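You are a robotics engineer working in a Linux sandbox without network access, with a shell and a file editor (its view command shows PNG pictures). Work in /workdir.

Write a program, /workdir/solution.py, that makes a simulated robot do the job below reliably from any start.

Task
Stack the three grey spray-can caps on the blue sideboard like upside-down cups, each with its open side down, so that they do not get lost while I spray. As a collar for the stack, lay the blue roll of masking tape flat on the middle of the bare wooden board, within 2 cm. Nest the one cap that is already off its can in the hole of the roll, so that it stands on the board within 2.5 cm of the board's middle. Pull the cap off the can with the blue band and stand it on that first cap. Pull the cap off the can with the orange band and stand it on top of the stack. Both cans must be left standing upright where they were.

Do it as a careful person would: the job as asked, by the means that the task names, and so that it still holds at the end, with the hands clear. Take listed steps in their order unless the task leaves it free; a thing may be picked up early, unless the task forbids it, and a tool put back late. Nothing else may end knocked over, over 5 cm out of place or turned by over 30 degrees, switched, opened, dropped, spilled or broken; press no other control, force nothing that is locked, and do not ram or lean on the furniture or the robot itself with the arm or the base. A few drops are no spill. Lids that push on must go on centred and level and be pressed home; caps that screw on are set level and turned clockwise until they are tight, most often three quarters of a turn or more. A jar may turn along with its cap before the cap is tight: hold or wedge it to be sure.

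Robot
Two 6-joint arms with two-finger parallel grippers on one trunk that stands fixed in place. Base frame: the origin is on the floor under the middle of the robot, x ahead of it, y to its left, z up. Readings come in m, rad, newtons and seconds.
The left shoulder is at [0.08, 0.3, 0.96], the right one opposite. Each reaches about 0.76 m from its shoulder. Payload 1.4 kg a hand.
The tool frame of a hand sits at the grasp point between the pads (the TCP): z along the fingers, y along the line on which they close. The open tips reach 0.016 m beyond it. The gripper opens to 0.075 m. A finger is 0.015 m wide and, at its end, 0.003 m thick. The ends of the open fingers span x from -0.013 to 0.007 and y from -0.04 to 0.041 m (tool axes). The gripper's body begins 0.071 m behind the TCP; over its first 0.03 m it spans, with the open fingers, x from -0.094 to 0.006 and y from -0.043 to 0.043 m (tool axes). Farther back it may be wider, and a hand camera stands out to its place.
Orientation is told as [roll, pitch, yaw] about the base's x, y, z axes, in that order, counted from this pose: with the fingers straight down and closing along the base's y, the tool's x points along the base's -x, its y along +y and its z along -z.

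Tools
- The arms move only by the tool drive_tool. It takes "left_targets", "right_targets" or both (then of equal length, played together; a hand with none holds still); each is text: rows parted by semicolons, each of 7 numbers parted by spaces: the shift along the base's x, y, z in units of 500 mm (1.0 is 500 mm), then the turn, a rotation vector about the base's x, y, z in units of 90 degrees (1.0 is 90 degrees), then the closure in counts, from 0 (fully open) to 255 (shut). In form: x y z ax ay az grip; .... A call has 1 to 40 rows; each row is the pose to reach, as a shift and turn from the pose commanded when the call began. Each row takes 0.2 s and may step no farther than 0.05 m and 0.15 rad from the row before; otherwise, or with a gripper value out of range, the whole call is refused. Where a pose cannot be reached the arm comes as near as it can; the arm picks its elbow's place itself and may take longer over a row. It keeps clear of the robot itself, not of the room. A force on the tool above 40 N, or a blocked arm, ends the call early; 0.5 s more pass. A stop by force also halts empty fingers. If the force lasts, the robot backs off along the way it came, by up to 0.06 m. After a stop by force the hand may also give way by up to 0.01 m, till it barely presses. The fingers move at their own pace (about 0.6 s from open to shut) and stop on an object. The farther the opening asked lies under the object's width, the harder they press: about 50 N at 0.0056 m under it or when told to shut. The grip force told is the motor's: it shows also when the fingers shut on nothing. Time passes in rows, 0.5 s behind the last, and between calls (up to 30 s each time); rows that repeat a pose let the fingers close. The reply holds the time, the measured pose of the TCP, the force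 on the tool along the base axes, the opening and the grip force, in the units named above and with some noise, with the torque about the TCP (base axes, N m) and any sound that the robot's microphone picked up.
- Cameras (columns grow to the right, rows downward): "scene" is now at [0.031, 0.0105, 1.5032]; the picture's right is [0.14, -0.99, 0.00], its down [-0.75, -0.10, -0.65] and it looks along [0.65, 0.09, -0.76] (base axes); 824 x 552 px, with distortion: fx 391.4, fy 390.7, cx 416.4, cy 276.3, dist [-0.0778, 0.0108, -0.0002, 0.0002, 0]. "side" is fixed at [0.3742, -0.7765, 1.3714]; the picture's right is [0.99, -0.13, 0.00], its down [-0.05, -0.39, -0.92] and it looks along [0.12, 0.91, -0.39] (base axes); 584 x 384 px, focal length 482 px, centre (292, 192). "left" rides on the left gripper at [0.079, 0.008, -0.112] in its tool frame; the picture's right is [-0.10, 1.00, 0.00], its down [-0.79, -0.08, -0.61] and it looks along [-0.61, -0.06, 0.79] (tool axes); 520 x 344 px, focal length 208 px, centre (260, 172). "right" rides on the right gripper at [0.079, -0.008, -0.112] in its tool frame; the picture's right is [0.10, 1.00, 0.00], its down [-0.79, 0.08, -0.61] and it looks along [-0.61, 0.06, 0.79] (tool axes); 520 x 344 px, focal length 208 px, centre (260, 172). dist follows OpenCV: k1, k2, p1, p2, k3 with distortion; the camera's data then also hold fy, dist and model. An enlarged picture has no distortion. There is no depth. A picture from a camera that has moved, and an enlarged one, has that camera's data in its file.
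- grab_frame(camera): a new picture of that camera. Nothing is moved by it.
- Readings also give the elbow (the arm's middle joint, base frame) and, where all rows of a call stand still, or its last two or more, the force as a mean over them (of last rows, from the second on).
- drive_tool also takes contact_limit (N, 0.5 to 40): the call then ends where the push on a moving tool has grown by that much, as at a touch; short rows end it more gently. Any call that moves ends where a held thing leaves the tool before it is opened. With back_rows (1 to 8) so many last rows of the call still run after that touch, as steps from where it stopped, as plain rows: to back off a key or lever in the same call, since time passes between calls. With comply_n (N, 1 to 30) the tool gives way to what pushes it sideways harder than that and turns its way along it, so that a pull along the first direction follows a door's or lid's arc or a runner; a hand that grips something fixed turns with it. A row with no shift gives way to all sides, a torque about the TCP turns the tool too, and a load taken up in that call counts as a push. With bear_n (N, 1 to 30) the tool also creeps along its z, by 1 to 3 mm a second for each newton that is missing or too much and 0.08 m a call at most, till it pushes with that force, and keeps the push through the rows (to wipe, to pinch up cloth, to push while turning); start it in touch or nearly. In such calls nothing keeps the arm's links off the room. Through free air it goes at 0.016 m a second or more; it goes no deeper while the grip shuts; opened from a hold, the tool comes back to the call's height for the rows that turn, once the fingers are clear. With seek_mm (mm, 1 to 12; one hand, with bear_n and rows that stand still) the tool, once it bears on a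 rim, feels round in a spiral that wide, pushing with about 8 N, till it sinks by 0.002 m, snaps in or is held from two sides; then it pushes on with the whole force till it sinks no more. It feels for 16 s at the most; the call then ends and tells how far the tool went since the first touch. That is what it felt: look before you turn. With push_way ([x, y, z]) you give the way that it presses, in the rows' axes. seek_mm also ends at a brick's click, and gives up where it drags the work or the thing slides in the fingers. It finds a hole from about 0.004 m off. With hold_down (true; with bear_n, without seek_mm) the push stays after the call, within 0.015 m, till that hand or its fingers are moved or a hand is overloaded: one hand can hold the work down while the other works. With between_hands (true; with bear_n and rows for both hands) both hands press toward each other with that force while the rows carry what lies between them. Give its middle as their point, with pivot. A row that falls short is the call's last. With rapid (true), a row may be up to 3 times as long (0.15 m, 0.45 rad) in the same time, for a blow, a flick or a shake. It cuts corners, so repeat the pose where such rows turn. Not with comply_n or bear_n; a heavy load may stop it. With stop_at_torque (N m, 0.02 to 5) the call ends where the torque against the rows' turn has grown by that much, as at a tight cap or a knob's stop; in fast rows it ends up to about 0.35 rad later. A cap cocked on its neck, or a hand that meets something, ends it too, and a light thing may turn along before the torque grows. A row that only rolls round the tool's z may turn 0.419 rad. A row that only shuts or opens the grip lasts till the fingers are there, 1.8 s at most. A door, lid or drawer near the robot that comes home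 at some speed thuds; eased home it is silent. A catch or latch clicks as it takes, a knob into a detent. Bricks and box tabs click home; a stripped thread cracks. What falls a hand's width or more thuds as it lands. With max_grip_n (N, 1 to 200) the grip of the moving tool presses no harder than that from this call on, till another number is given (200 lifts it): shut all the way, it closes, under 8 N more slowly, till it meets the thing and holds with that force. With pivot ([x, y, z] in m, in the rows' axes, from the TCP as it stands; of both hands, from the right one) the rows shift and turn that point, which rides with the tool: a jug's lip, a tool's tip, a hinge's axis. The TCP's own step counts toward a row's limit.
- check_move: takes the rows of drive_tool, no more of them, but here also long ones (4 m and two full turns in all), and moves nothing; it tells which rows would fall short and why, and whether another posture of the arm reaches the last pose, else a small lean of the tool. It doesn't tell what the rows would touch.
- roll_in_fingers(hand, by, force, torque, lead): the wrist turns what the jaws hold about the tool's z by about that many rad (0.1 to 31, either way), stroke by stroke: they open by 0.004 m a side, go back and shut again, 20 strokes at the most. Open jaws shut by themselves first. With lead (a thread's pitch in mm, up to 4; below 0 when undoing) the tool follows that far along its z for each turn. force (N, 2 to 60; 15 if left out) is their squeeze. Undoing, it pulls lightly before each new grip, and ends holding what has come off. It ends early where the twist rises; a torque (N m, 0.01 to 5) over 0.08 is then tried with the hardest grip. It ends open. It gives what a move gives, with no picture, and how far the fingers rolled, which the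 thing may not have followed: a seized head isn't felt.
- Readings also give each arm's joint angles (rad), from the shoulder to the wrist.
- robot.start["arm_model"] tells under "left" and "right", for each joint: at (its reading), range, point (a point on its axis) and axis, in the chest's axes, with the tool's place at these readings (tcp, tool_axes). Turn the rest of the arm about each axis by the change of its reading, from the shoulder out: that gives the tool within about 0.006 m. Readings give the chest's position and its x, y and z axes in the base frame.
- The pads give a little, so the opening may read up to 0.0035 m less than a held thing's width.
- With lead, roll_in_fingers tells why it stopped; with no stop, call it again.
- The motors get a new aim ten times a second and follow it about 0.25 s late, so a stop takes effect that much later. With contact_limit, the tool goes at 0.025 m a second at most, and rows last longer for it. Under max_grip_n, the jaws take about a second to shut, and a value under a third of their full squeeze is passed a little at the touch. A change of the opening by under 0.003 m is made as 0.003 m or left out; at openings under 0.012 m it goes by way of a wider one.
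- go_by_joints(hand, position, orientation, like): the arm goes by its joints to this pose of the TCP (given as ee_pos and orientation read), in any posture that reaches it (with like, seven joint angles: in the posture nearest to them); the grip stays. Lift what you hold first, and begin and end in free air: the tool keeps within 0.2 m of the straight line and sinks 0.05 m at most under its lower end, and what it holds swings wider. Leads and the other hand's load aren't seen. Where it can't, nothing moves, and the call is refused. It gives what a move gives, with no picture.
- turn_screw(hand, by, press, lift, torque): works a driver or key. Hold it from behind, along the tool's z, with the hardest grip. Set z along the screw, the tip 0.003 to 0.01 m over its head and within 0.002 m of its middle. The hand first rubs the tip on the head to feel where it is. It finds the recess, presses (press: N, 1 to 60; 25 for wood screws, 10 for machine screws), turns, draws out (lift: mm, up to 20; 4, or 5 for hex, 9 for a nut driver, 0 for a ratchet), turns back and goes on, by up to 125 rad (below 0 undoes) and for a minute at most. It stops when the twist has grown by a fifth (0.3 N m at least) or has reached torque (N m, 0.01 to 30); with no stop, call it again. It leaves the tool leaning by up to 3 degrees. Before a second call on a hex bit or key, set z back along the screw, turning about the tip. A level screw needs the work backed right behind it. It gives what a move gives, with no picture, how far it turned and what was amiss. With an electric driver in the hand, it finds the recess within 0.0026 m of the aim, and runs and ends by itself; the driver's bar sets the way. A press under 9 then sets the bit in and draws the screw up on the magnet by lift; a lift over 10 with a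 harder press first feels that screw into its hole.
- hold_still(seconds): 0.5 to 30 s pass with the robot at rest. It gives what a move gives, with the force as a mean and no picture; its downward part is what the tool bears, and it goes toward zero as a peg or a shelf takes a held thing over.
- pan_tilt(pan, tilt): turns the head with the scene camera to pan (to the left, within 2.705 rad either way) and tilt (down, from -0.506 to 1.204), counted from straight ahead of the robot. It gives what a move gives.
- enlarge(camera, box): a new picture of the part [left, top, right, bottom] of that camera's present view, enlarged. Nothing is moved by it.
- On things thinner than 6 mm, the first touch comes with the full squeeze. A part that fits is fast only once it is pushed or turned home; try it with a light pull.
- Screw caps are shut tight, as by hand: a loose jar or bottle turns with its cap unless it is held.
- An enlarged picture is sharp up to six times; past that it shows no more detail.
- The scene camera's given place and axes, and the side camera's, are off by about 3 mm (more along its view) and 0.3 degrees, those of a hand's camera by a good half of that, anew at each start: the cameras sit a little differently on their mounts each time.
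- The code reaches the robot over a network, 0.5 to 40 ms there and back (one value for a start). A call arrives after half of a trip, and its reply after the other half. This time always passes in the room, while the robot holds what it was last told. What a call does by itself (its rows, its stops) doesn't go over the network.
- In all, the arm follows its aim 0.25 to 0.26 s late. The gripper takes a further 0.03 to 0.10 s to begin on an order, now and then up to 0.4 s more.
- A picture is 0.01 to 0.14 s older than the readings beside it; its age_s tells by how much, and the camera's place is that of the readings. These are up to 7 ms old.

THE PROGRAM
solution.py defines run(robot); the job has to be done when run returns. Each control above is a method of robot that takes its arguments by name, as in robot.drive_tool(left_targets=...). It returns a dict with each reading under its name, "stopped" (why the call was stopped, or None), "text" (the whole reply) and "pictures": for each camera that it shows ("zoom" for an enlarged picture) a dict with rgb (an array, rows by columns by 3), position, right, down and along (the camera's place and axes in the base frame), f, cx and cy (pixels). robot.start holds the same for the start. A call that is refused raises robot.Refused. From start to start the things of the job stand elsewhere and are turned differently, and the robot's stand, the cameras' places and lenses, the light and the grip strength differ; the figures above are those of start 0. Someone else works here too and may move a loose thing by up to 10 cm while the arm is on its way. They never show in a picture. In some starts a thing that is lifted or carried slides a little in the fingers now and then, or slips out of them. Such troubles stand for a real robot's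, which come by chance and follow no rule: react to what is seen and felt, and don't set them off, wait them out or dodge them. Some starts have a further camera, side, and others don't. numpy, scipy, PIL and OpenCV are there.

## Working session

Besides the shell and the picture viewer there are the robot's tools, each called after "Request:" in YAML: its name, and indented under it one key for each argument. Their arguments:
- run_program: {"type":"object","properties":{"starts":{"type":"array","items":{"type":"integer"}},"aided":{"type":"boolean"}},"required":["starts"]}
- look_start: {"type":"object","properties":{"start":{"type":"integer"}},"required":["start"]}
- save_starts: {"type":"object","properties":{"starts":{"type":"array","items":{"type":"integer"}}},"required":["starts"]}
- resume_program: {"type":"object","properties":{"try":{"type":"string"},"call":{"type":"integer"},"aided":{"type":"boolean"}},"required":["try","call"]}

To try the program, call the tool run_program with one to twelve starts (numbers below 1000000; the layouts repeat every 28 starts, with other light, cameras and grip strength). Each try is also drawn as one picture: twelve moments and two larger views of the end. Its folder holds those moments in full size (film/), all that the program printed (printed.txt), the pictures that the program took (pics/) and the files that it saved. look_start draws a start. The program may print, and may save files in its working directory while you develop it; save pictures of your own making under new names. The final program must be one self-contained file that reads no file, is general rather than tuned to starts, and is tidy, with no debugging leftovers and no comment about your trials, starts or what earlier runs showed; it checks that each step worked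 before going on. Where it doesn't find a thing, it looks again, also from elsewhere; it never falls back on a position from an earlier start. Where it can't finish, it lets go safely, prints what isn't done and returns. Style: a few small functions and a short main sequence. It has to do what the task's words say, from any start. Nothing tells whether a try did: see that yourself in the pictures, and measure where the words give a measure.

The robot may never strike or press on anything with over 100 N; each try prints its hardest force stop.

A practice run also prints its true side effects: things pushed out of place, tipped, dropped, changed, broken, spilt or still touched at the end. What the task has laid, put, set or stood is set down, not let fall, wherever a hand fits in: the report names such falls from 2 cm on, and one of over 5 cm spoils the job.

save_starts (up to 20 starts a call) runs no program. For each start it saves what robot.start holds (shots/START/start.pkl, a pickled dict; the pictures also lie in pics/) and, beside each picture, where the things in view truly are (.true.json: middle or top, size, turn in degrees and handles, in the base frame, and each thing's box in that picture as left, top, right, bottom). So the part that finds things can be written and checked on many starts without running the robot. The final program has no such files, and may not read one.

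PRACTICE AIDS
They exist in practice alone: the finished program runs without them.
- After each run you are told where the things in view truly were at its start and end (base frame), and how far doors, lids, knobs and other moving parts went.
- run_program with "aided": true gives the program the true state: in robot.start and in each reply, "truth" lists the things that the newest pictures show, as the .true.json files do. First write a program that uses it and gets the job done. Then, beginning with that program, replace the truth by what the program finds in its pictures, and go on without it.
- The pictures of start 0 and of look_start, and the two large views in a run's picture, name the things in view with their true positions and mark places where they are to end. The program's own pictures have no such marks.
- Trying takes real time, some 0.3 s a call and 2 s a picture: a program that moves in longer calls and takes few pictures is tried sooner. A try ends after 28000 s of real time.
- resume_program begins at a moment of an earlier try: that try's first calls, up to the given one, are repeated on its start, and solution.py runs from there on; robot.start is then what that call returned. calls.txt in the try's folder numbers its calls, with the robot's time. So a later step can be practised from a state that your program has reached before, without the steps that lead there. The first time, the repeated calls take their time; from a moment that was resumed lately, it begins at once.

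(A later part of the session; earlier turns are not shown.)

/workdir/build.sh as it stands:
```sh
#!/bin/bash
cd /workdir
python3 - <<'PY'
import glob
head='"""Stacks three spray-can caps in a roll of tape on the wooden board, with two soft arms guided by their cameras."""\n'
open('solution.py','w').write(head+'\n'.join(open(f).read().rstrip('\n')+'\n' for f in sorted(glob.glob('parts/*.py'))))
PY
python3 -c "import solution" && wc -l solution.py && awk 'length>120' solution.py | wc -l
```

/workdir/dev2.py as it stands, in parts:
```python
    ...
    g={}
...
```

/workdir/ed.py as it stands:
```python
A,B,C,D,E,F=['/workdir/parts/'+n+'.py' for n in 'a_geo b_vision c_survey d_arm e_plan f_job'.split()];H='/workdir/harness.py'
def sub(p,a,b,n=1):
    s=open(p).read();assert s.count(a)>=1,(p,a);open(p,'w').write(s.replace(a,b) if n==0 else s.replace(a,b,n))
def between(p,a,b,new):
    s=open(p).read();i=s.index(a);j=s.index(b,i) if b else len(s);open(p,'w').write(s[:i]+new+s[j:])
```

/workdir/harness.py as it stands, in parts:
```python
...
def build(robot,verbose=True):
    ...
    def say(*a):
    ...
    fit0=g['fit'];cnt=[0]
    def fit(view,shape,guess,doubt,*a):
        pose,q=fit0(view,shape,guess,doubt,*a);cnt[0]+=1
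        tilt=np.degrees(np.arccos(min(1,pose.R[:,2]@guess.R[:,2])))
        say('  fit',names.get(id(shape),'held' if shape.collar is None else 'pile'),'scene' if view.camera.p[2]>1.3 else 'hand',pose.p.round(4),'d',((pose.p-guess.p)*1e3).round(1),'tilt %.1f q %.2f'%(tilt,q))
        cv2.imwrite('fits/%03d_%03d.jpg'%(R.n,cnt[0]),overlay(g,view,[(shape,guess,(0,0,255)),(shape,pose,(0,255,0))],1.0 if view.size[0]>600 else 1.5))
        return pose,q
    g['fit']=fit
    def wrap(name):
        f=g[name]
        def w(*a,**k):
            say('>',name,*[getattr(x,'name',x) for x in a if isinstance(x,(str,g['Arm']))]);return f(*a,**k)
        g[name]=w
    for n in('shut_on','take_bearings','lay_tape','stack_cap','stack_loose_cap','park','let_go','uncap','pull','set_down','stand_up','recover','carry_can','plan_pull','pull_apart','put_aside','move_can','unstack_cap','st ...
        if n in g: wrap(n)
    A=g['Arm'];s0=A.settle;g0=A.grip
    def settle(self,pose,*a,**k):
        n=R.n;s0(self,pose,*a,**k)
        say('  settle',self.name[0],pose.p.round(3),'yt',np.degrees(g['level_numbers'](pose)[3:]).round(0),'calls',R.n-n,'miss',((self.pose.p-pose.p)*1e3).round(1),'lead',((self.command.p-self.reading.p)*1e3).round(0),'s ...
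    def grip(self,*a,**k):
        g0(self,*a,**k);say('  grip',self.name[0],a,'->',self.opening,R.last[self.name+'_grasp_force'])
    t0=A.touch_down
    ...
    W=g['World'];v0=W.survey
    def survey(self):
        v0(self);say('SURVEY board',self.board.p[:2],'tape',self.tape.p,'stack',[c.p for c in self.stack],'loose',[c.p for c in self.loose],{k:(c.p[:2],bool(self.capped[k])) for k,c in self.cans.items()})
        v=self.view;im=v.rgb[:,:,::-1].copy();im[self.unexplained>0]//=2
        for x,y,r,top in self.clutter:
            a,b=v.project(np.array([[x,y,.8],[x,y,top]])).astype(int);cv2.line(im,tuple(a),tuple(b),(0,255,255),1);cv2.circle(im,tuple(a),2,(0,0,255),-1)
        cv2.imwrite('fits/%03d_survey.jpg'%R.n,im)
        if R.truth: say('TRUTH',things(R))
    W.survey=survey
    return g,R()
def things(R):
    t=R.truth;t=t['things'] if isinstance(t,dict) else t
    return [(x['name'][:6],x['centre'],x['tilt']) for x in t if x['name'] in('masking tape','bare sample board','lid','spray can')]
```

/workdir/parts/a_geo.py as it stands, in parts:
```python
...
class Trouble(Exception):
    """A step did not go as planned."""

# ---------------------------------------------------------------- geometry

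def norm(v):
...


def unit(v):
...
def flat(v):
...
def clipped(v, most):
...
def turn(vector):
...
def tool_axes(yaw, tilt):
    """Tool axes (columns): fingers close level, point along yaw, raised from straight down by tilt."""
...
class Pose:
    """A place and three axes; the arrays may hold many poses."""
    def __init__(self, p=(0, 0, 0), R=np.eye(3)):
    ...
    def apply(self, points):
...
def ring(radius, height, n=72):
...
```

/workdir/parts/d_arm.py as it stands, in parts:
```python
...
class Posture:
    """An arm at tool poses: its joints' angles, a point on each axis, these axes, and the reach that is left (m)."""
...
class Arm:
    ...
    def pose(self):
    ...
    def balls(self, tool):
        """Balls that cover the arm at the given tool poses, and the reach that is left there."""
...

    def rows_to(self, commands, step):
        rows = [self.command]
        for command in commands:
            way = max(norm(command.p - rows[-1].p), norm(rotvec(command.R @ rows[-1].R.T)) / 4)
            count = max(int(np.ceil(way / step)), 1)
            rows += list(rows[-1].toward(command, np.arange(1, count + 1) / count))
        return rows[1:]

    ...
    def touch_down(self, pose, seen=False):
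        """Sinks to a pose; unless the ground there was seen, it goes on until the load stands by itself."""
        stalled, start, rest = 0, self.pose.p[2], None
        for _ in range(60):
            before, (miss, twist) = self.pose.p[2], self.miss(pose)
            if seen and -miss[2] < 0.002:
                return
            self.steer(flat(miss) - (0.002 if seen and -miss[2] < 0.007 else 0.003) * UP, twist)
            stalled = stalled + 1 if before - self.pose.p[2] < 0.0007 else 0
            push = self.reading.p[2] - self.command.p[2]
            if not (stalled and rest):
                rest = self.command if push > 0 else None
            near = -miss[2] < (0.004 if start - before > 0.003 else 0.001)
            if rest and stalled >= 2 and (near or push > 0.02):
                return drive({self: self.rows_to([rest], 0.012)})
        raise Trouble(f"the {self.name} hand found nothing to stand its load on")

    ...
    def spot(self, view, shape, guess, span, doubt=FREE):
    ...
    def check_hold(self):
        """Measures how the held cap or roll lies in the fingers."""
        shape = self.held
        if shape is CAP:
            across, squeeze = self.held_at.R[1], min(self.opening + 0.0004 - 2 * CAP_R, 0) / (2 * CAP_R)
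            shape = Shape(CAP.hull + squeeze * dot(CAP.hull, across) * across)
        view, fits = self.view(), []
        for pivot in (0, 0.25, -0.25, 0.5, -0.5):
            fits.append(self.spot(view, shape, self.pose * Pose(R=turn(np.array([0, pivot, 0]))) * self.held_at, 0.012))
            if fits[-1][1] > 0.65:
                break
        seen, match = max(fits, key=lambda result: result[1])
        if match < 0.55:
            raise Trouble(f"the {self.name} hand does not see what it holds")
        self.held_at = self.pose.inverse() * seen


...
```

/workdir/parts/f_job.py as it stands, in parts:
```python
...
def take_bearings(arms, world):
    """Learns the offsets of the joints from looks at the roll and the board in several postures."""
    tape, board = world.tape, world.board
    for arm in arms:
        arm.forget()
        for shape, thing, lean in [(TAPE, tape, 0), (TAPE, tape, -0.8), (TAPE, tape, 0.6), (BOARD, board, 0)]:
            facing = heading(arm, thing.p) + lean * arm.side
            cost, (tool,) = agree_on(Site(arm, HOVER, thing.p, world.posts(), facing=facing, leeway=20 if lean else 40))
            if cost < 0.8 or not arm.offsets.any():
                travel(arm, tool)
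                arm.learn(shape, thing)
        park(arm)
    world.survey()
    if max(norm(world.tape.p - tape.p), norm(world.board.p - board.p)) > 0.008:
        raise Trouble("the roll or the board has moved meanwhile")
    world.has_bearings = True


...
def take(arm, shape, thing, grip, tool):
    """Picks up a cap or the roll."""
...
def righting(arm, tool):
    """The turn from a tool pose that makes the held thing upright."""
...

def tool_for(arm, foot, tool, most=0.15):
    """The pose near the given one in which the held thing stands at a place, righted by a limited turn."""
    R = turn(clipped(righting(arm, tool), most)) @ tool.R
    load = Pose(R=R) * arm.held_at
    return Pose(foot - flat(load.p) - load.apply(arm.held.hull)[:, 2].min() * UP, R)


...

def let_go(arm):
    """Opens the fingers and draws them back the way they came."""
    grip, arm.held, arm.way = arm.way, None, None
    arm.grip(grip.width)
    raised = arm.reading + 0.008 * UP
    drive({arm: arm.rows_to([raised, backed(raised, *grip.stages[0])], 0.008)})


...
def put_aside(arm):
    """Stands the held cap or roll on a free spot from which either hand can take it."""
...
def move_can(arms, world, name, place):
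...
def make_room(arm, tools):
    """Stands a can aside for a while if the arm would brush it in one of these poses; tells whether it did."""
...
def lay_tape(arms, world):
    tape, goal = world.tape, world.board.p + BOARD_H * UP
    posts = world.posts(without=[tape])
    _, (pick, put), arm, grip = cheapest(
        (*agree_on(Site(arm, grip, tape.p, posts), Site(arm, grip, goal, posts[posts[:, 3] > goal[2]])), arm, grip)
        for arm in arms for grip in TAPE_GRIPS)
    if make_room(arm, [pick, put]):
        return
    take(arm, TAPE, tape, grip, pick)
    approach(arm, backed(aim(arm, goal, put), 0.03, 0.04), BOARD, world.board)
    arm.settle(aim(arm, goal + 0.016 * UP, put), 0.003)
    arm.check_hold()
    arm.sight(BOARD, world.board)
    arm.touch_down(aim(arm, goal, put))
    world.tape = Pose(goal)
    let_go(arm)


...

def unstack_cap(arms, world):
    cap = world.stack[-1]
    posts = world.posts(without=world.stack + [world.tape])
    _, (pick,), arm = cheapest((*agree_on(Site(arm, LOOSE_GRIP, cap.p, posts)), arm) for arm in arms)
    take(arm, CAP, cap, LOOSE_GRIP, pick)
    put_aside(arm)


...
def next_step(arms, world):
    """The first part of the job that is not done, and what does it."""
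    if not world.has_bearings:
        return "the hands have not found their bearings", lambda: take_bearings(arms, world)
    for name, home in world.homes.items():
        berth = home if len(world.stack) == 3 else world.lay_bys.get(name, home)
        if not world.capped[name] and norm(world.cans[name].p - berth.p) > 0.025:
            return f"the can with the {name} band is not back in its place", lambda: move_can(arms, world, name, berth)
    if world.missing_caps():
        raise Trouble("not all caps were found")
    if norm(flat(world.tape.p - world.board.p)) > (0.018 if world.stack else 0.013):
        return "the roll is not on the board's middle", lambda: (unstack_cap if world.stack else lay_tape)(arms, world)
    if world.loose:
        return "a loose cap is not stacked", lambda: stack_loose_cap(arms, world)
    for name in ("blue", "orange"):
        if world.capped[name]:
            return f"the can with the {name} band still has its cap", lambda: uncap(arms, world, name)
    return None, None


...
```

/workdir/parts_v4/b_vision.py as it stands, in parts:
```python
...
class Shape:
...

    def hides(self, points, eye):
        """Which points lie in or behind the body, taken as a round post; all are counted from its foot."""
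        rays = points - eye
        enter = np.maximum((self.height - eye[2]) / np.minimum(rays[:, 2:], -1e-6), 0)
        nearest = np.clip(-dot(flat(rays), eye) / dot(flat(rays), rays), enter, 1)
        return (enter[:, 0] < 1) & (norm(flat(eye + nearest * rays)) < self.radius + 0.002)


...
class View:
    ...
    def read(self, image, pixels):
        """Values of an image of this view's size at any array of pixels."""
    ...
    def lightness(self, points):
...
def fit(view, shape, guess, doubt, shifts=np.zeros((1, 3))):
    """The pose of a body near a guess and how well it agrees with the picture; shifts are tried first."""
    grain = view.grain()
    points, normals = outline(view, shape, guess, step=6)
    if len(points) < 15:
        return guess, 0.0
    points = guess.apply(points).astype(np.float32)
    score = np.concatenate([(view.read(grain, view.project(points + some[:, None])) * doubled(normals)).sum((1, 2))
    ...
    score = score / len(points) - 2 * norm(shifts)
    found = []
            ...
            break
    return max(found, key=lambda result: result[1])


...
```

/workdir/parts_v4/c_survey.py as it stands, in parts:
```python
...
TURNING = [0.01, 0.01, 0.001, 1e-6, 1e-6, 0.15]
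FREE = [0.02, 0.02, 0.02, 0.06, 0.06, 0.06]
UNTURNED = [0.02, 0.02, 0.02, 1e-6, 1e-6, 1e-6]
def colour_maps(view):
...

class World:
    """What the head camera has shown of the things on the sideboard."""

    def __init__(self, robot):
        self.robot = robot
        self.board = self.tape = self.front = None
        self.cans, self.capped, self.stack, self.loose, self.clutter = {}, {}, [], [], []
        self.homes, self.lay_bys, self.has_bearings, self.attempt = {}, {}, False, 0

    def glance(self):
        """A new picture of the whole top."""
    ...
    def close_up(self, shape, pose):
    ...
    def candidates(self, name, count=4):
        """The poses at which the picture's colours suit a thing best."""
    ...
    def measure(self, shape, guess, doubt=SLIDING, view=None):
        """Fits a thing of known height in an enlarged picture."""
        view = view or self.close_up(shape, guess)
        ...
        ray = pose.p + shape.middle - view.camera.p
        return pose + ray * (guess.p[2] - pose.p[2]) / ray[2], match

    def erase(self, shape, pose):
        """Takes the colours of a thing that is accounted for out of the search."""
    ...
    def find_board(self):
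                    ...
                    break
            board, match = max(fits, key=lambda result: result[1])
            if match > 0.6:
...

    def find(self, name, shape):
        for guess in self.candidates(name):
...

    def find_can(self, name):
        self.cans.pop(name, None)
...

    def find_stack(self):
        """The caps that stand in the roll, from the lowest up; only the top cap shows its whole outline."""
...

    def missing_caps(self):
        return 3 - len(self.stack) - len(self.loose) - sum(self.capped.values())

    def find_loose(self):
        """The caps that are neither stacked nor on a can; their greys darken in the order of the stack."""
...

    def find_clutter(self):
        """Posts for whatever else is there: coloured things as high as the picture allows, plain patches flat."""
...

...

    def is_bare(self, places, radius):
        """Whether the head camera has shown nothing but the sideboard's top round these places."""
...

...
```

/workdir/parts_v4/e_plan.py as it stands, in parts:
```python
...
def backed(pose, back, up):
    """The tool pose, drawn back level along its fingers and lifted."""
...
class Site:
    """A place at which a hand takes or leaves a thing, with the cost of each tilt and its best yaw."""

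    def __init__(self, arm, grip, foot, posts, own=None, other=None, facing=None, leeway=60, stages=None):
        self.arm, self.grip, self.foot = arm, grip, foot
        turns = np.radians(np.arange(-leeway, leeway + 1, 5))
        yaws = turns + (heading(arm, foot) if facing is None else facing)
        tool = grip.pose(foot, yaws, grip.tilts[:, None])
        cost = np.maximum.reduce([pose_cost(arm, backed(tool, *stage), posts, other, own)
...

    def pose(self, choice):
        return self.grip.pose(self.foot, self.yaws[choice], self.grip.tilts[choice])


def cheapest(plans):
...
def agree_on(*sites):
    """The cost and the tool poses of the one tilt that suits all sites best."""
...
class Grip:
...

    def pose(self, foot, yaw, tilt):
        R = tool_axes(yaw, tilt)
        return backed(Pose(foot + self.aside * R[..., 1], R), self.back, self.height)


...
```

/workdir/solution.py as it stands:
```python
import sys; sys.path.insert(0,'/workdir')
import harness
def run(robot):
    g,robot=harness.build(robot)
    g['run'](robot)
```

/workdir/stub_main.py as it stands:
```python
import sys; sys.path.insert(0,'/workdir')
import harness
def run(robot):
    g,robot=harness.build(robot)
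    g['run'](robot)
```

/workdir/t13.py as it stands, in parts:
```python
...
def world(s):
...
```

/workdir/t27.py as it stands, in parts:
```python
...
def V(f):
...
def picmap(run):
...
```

```bash
cd /workdir && python3 --version && grep -h "fit TAPE scene" runs/03[568]_*/log.txt | awk '{print $NF}' | sort | uniq -c | tr '\n' ';' ; echo; grep -h "fit BOARD scene" runs/03[568]_*/log.txt | awk '{print $NF}' | sort | uniq -c | tr '\n' ';'
cat > /tmp/e1.py <<'PY'
import sys; sys.path.insert(0,'/workdir')
from ed import *
# --- survey
sub(C,'''FREE = [''','''TILTING = [0.01, 0.01, 0.001, 0.15, 0.15, 1e-6]
FREE = [''')
sub(C,'''        self.board = self.tape = self.front = None
''','''        self.board = self.tape = self.front = self.lost = None
''')
sub(C,'''        """Fits a thing of known height in an enlarged picture."""''','''        """Fits a thing in an enlarged picture; its lowest point stays at the height guessed."""''')
sub(C,'''        return pose + ray * (guess.p[2] - pose.p[2]) / ray[2], match
''','''        return pose + ray * (shape.bottom(guess) - shape.bottom(pose)) / ray[2], match
''')
sub(B,'''    def hides(self''','''    def bottom(self, pose):
        return pose.apply(self.hull)[:, 2].min()

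    def hides(self''')
between(C,'    def find(self, name, shape):','    def find_can(self','''    def find_tape(self):
        """The roll lies flat or, if it has fallen on an edge, propped on that."""
        for guess in list(self.candidates("tape")) + [self.tape] * bool(self.tape):
            view = self.close_up(TAPE, guess)
            fits = [self.measure(TAPE, guess, view=view)]
            if fits[0][1] < 0.8 and not self.stack:
                for lean in ring(0.22, 0, 6):
                    propped = Pose(flat(guess.p) + (TABLE + TAPE_R * norm(lean)) * UP, turn(lean))
                    tape, match = self.measure(TAPE, propped, TILTING, view)
                    fits.append((tape, match - 0.12 if is_propped(tape) else 0))
            tape, match = best_fit(fits)
            if match > 0.55:
                self.tape = tape
                return
        raise Trouble("the roll was not found")

''')
sub(C,'''            board, match = max(fits, key=lambda result: result[1])''','''            board, match = best_fit(fits)''')
sub(D,'''        seen, match = max(fits, key=lambda result: result[1])''','''        seen, match = best_fit(fits)''')
sub(B,'''    return max(found, key=lambda result: result[1])''','''    return best_fit(found)''')
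sub(B,'''def fit(view''','''def best_fit(fits):
    return max(fits, key=lambda result: result[1])


def fit(view''')
sub(C,'''class World:''','''def is_propped(thing):
    return thing.R[2, 2] < np.cos(0.1)


class World:''')
between(C,'    def find_loose(self):','    def find_clutter','''    def find_cap(self):
        for guess in self.candidates("cap"):
            cap, match = self.measure(CAP, guess)
            if match > 0.55:
                self.erase(CAP, cap)
                return cap
        raise Trouble("not all caps were found")

    def find_loose(self):
        """The caps that are neither stacked nor on a can; their greys darken in the order of the stack."""
        self.loose = []
        while len(self.stack) + len(self.loose) + sum(self.capped.values()) < 3:
            self.loose.append(self.find_cap())
        self.loose.sort(key=lambda cap: -self.view.lightness(cap.apply(ring(0.015, CAP_H, 12))))

''')
sub(C,'''    def missing_caps(self):
        return 3 - len(self.stack) - len(self.loose) - sum(self.capped.values())

''','')
between(C,'    def survey(self):','    def is_bare','''    def survey(self):
        """Finds the things anew, first the cans, which hide the most; what they may be hiding is noted as lost."""
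        self.glance()
        for name in ("orange", "blue"):
            self.find_can(name)
        try:
            self.find_board()
            self.find_tape()
            self.find_stack()
            self.erase(TAPE, self.tape)
            self.find_loose()
        except Trouble as trouble:
            self.lost = trouble
            return
        self.lost = None
        self.erase(BOARD, self.board)
        if not self.clutter:
            self.find_clutter()

''')
# --- arm
sub(D,'''    def rows_to(self, commands, step):
        rows = [self.command]
        for command in commands:''','''    def unstretched(self, command):
        """The command, drawn back where it would straighten the elbow."""
        shoulder, wrist = Posture(self.side, command).points[[1, 3]]
        return command + unit(shoulder - wrist) * max(norm(wrist - shoulder) + 0.006 - UPPER_ARM - FOREARM, 0)

    def rows_to(self, commands, step):
        rows = [self.command]
        for command in map(self.unstretched, commands):''')
sub(D,'''            if rest and stalled >= 2 and (near or push > 0.02):''','''            if rest and ((stalled >= 2 and (near or push > 0.02)) or push > 0.035):''')
# --- plan
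sub(E,'''    def __init__(self, arm, grip, foot, posts, own=None, other=None, facing=None, leeway=60, stages=None):
        self.arm, self.grip, self.foot = arm, grip, foot
''','''    def __init__(self, arm, grip, foot, posts, own=None, other=None, facing=None, leeway=60, stages=None, R=np.eye(3)):
        self.grip, self.foot, self.place = grip, foot, Pose(foot, R)
''')
sub(E,'''        tool = grip.pose(foot, yaws, grip.tilts[:, None])''','''        tool = self.place * grip.pose(yaws, grip.tilts[:, None])''')
sub(E,'''        return self.grip.pose(self.foot, self.yaws[choice], self.grip.tilts[choice])''','''        return self.place * self.grip.pose(self.yaws[choice], self.grip.tilts[choice])''')
sub(E,'''    def pose(self, foot, yaw, tilt):
        R = tool_axes(yaw, tilt)
        return backed(Pose(foot + self.aside * R[..., 1], R), self.back, self.height)''','''    def pose(self, yaw, tilt):
        R = tool_axes(yaw, tilt)
        return backed(Pose(self.aside * R[..., 1], R), self.back, self.height)''')
# --- job
sub(F,'''    if max(norm(world.tape.p - tape.p), norm(world.board.p - board.p)) > 0.008:''','''    if world.lost or max(norm(world.tape.p - tape.p), norm(world.board.p - board.p)) > 0.008:''')
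between(F,'def tool_for(','def let_go(','''def tool_for(arm, foot, tool, most=0.15, lean=0):
    """The pose near the given one in which the held thing stands at a place, righted by a limited turn."""
    R = turn(-lean * tool.R[:, 1]) @ turn(clipped(righting(arm, tool), most)) @ tool.R
    load = Pose(R=R) * arm.held_at
    return Pose(foot - flat(load.p) - arm.held.bottom(load) * UP, R)


def aim(arm, foot, tool):
    """The pose in which the held thing stands at a place: upright or, where reach is short, leaning back a little."""
    if norm(righting(arm, tool)) > 0.2:
        raise Trouble(f"the thing has turned in the {arm.name} hand")
    slack = arm.balls(tool_for(arm, foot, tool))[2]
    return tool_for(arm, foot, tool, lean=0 if arm.held in CANS else np.clip(4 * (0.025 - slack), 0, 0.09))


''')
sub(F,'''    if make_room(arm, [pick, put]):
        return
    take(arm, TAPE, tape, grip, pick)
''','''    if make_room(arm, [pick, put]):
        return
    goal[0] -= np.clip(0.05 - arm.balls(put)[2], 0, 0.01)
    take(arm, TAPE, tape, grip, pick)
''')
between(F,'def unstack_cap(','# ------','''def clear_away(arms, world):
    """Takes the top cap, or else the roll, from where it cannot stay to a free spot."""
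    shape, thing, grips = (CAP, world.stack[-1], [LOOSE_GRIP]) if world.stack else (TAPE, world.tape, TAPE_GRIPS)
    posts = world.posts(without=world.stack + [world.tape])
    _, (pick,), arm, grip = cheapest((*agree_on(Site(arm, grip, thing.p, posts, R=thing.R)), arm, grip)
                                     for arm in arms for grip in grips)
    take(arm, shape, thing, grip, pick)
    put_aside(arm)


''')
between(F,'''    if not world.has_bearings:''','''    if world.loose:
        return "a loose''','''    for name, home in world.homes.items():
        berth = home if len(world.stack) == 3 else world.lay_bys.get(name, home)
        if (world.lost or not world.capped[name]) and norm(world.cans[name].p - berth.p) > 0.025:
            return f"the can with the {name} band is not back in its place", lambda: move_can(arms, world, name, berth)
    if world.lost:
        raise world.lost
    if not world.has_bearings:
        return "the hands have not found their bearings", lambda: take_bearings(arms, world)
    if norm(flat(world.tape.p - world.board.p)) > (0.018 if world.stack else 0.014) or is_propped(world.tape):
        step = clear_away if world.stack or is_propped(world.tape) else lay_tape
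        return "the roll is not flat on the board's middle", lambda: step(arms, world)
''')
sub(H,"'unstack_cap'","'clear_away'")
sub(H,'''        v0(self);say('SURVEY''','''        v0(self)
        if self.lost: return
        say('SURVEY''')
PY
python3 /tmp/e1.py && ./build.sh && cp stub_main.py solution.py; grep -n "\.arm\b" parts/*.py
```

```text
Python 3.13.15
      4 0.91;      2 0.93;      2 0.94;      2 0.97;      5 0.98;     64 0.99;     78 1.00;
      3 0.18;      1 0.19;      5 0.20;      2 0.21;      5 0.22;      3 0.23;      2 0.24;      5 0.25;      1 0.26;      3 0.27;      1 0.28;      1 0.29;      1 0.35;      2 0.36;      2 0.37;      1 0.38;      2 0.39;      2 0.40;      1 0.41;      1 0.44;      1 0.52;      1 0.53;      4 0.65;      1 0.66;      7 0.70;      3 0.72;      1 0.73;      2 0.77;     10 0.78;     13 0.79;      9 0.80;      5 0.81;      3 0.82;      5 0.83;      3 0.84;      7 0.85;      3 0.86;      4 0.87;      3 0.88;      2 0.89;      4 0.90;      5 0.91;      7 0.92;      6 0.93;      4 0.94;      3 0.95;      5 0.96;      6 0.97;      7 0.98;     33 0.99;     22 1.00;1409 solution.py
0
```

```bash
cd /workdir && cat > t30.py <<'E'
"""rank of the true can among candidates when nothing has been erased"""
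from t27 import *
from multiprocessing import Pool
def job(a):
    run,f,T=a;w=World(None);w.view=V(f);w.maps=colour_maps(w.view);out=[]
    for name in('orange','blue'):
        C=list(w.candidates(name));d=[min(norm(c.p[:2]-np.array(t[1][:2])) for t in T if t[0]=='spray ') for c in C]
        if not d or d[0]>0.025: out.append((run,f[-14:],name,np.round(d,3).tolist()))
    return out
jobs=[]
for run in sorted(glob.glob('runs/03[4568]_*')):
    if not os.path.exists(run+'/log.txt'): continue
    L=open(run+'/log.txt').read().split('\n');P=picmap(run);S=sorted(n for n,f in P.items() if 'scene' in f)
    for i,l in enumerate(L):
        if 'SURVEY' in l and 'TRUTH' in L[i+1]:
            n=int(l.split()[0][1:]);f=P[max(s for s in S if s<=n+1)]
            if os.path.exists(f): jobs.append((run,f,ast.literal_eval(L[i+1].split('TRUTH ')[1])))
print(len(jobs))
with Pool(4) as p:
    for o in p.map(job,jobs):
        for x in o: print(x)
E
nproc; time python3 t30.py
```

```text
2
157
('runs/035_start12', '/094_scene.png', 'blue', [0.182, 0.003, 0.157, 0.141])
('runs/035_start12', '/176_scene.png', 'blue', [0.182, 0.003, 0.157, 0.141])
('runs/035_start12', '/334_scene.png', 'blue', [0.183, 0.002, 0.159, 0.147])
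('runs/035_start12', '/461_scene.png', 'blue', [0.183, 0.002, 0.142, 0.155])
('runs/035_start12', '/528_scene.png', 'blue', [0.183, 0.002, 0.156, 0.144])
('runs/035_start26', '/097_scene.png', 'blue', [0.22, 0.004, 0.222, 0.282])
('runs/035_start26', '/163_scene.png', 'blue', [0.22, 0.004, 0.261, 0.251])
('runs/035_start26', '/302_scene.png', 'blue', [0.22, 0.005, 0.257, 0.245])
('runs/035_start26', '/428_scene.png', 'blue', [0.216, 0.005, 0.257, 0.247])
('runs/035_start26', '/487_scene.png', 'blue', [0.216, 0.005, 0.257, 0.247])
('runs/035_start27', '/095_scene.png', 'blue', [0.154, 0.011, 0.223, 0.147])
('runs/035_start27', '/163_scene.png', 'blue', [0.154, 0.012, 0.147, 0.231])
('runs/035_start27', '/301_scene.png', 'blue', [0.153, 0.01, 0.146, 0.23])
('runs/035_start27', '/362_scene.png', 'blue', [0.153, 0.01, 0.146, 0.23])
('runs/035_start27', '/530_scene.png', 'blue', [0.153, 0.01, 0.146, 0.23])
('runs/035_start9', '/100_scene.png', 'blue', [0.199, 0.002, 0.197, 0.211])
('runs/035_start9', '/173_scene.png', 'blue', [0.201, 0.002, 0.197, 0.211])
('runs/035_start9', '/313_scene.png', 'blue', [0.201, 0.002, 0.198, 0.197])
('runs/035_start9', '/377_scene.png', 'blue', [0.201, 0.002, 0.198, 0.212])
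('runs/035_start9', '/506_scene.png', 'blue', [0.2, 0.002, 0.198, 0.212])
('runs/036_start146', '/097_scene.png', 'blue', [0.199, 0.001, 0.209, 0.18])
('runs/036_start146', '/179_scene.png', 'blue', [0.199, 0.001, 0.234, 0.209])
('runs/036_start146', '/331_scene.png', 'blue', [0.2, 0.003, 0.236, 0.205])
('runs/036_start146', '/483_scene.png', 'blue', [0.2, 0.003, 0.236, 0.205])
('runs/036_start147', '/094_scene.png', 'blue', [0.198, 0.003, 0.261, 0.163])
('runs/036_start147', '/156_scene.png', 'blue', [0.198, 0.008, 0.156, 0.213])
('runs/036_start147', '/188_scene.png', 'blue', [0.203, 0.009, 0.163, 0.164])
('runs/036_start147', '/329_scene.png', 'blue', [0.198, 0.003, 0.156, 0.159])
('runs/036_start147', '/469_scene.png', 'blue', [0.199, 0.008, 0.158, 0.16])
('runs/036_start148', '/095_scene.png', 'blue', [0.196, 0.238, 0.278, 0.001])
('runs/036_start148', '/180_scene.png', 'blue', [0.199, 0.001, 0.252, 0.236])
('runs/036_start148', '/234_scene.png', 'blue', [0.196, 0.235, 0.276, 0.219])
('runs/036_start148', '/360_scene.png', 'blue', [0.197, 0.004, 0.25, 0.236])
('runs/036_start148', '/407_scene.png', 'blue', [0.197, 0.004, 0.237, 0.275])
('runs/036_start148', '/540_scene.png', 'blue', [0.197, 0.004, 0.237, 0.271])
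('runs/036_start150', '/160_scene.png', 'blue', [0.307, 0.276, 0.008, 0.309])
('runs/036_start150', '/222_scene.png', 'blue', [0.276, 0.008, 0.287, 0.307])
('runs/036_start150', '/367_scene.png', 'blue', [0.274, 0.009, 0.274, 0.307])
('runs/036_start150', '/525_scene.png', 'blue', [0.274, 0.009, 0.274, 0.312])
('runs/036_start150', '/578_scene.png', 'blue', [0.252, 0.009, 0.274, 0.27])
('runs/036_start154', '/105_scene.png', 'blue', [0.192, 0.006, 0.116, 0.114])
('runs/036_start154', '/166_scene.png', 'blue', [0.114, 0.006, 0.151, 0.192])
('runs/036_start154', '/307_scene.png', 'blue', [0.114, 0.005, 0.192, 0.13])
('runs/036_start154', '/454_scene.png', 'blue', [0.112, 0.005, 0.19, 0.127])
('runs/036_start159', '/107_scene.png', 'blue', [0.174, 0.006, 0.127, 0.189])
('runs/036_start159', '/179_scene.png', 'blue', [0.174, 0.006, 0.127, 0.189])
('runs/036_start159', '/341_scene.png', 'blue', [0.172, 0.004, 0.125, 0.188])
('runs/036_start159', '/470_scene.png', 'blue', [0.172, 0.004, 0.125, 0.188])
('runs/038_start200', '/088_scene.png', 'blue', [0.142, 0.004, 0.129, 0.113])
('runs/038_start200', '/169_scene.png', 'blue', [0.142, 0.001, 0.112, 0.175])
('runs/038_start200', '/318_scene.png', 'blue', [0.138, 0.004, 0.128, 0.172])
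('runs/038_start200', '/467_scene.png', 'blue', [0.141, 0.004, 0.111, 0.129])
('runs/038_start200', '/538_scene.png', 'blue', [0.138, 0.004, 0.136, 0.098])
real	0m39.832s
user	1m10.787s
sys	0m6.729s
```

Request:
resume_program:
  try: "037_start214"
  call: 93
  aided: true

```text
start 214: the program ran to its end; ended at 1075 s after 700 calls; force stops 0; side effects: spray paint was pushed out of place; picture: runs/040_start214/film.png
truly, at the start (base frame, m): masking tape middle [0.47, 0.069, 0.812], turned 90.0 degrees; bare sample board middle [0.654, 0.066, 0.809], turned 15.0 degrees; lid middle [0.46, -0.061, 0.826], turned 90.0 degrees; spray can middle [0.474, 0.186, 0.889], turned 122.0 degrees; lid middle [0.474, 0.186, 0.973], turned 122.0 degrees; spray can middle [0.415, -0.207, 0.889], turned -85.0 degrees; lid middle [0.415, -0.207, 0.973], turned -85.0 degrees; dial middle [0.47, 0.419, 0.848], turned to 0.0 degrees (shut 0.0, open 355.0); kitchen timer middle [0.47, 0.419, 0.817], turned 90.0 degrees; hand vacuum middle [0.57, -0.421, 0.876], turned 100.0 degrees; hand vacuum power button middle [0.556, -0.342, 0.952], slid to -0.0 (shut 0.0, open 0.002); kitchen scale middle [0.66, 0.369, 0.809], turned 90.0 degrees
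truly, at the end (base frame, m): masking tape middle [0.658, 0.064, 0.83], turned 77.0 degrees; bare sample board middle [0.654, 0.066, 0.809], turned 15.0 degrees; lid middle [0.659, 0.067, 0.844], turned 122.0 degrees; spray can middle [0.458, -0.009, 0.889], turned -95.0 degrees; lid middle [0.458, -0.009, 0.973], turned -95.0 degrees; spray can middle [0.415, -0.207, 0.889], turned -85.0 degrees; lid middle [0.415, -0.207, 0.973], turned -85.0 degrees; dial middle [0.47, 0.419, 0.848], turned to 0.0 degrees (shut 0.0, open 355.0); hand vacuum power button middle [0.556, -0.342, 0.952], slid to -0.0 (shut 0.0, open 0.002); kitchen timer middle [0.47, 0.419, 0.817], turned 90.0 degrees; hand vacuum middle [0.57, -0.421, 0.876], turned 100.0 degrees; kitchen scale middle [0.66, 0.369, 0.809], turned 90.0 degrees
truly, parts that move: dial turns from 0 (shut) to 355 (open) degrees: 0 at the start, 0 to 0 on the way, 0 at the end; hand vacuum power button slides from 0 (shut) to 2 (open) mm: -0 at the start, -0 to -0 on the way, -0 at the end; top sideboard drawer slides from 0 (shut) to 308 (open) mm: 0 at the start, 0 to 0 on the way, 0 at the end; middle sideboard drawer slides from 0 (shut) to 308 (open) mm: 0 at the start, 0 to 0 on the way, 0 at the end; kitchen scale tare button slides from 0 (shut) to 2 (open) mm: -0 at the start, -0 to -0 on the way, -0 at the end
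#233 Setback: the left hand does not see the thing where it was.
#244 Setback: the left hand does not see the thing where it was.
#303 Setback: the right hand does not see the thing where it was.
#362 Setback: the right hand does not see the thing where it was.
#426 Setback: the right hand does not see the thing where it was.
#487 Setback: the right hand does not see the thing where it was.
#560 Setback: the right hand does not see the thing where it was.
#624 Setback: the right hand does not see the thing where it was.
#690 Setback: the right hand does not see the thing where it was.
#700 The job is not done: the can with the blue band still has its cap.
```

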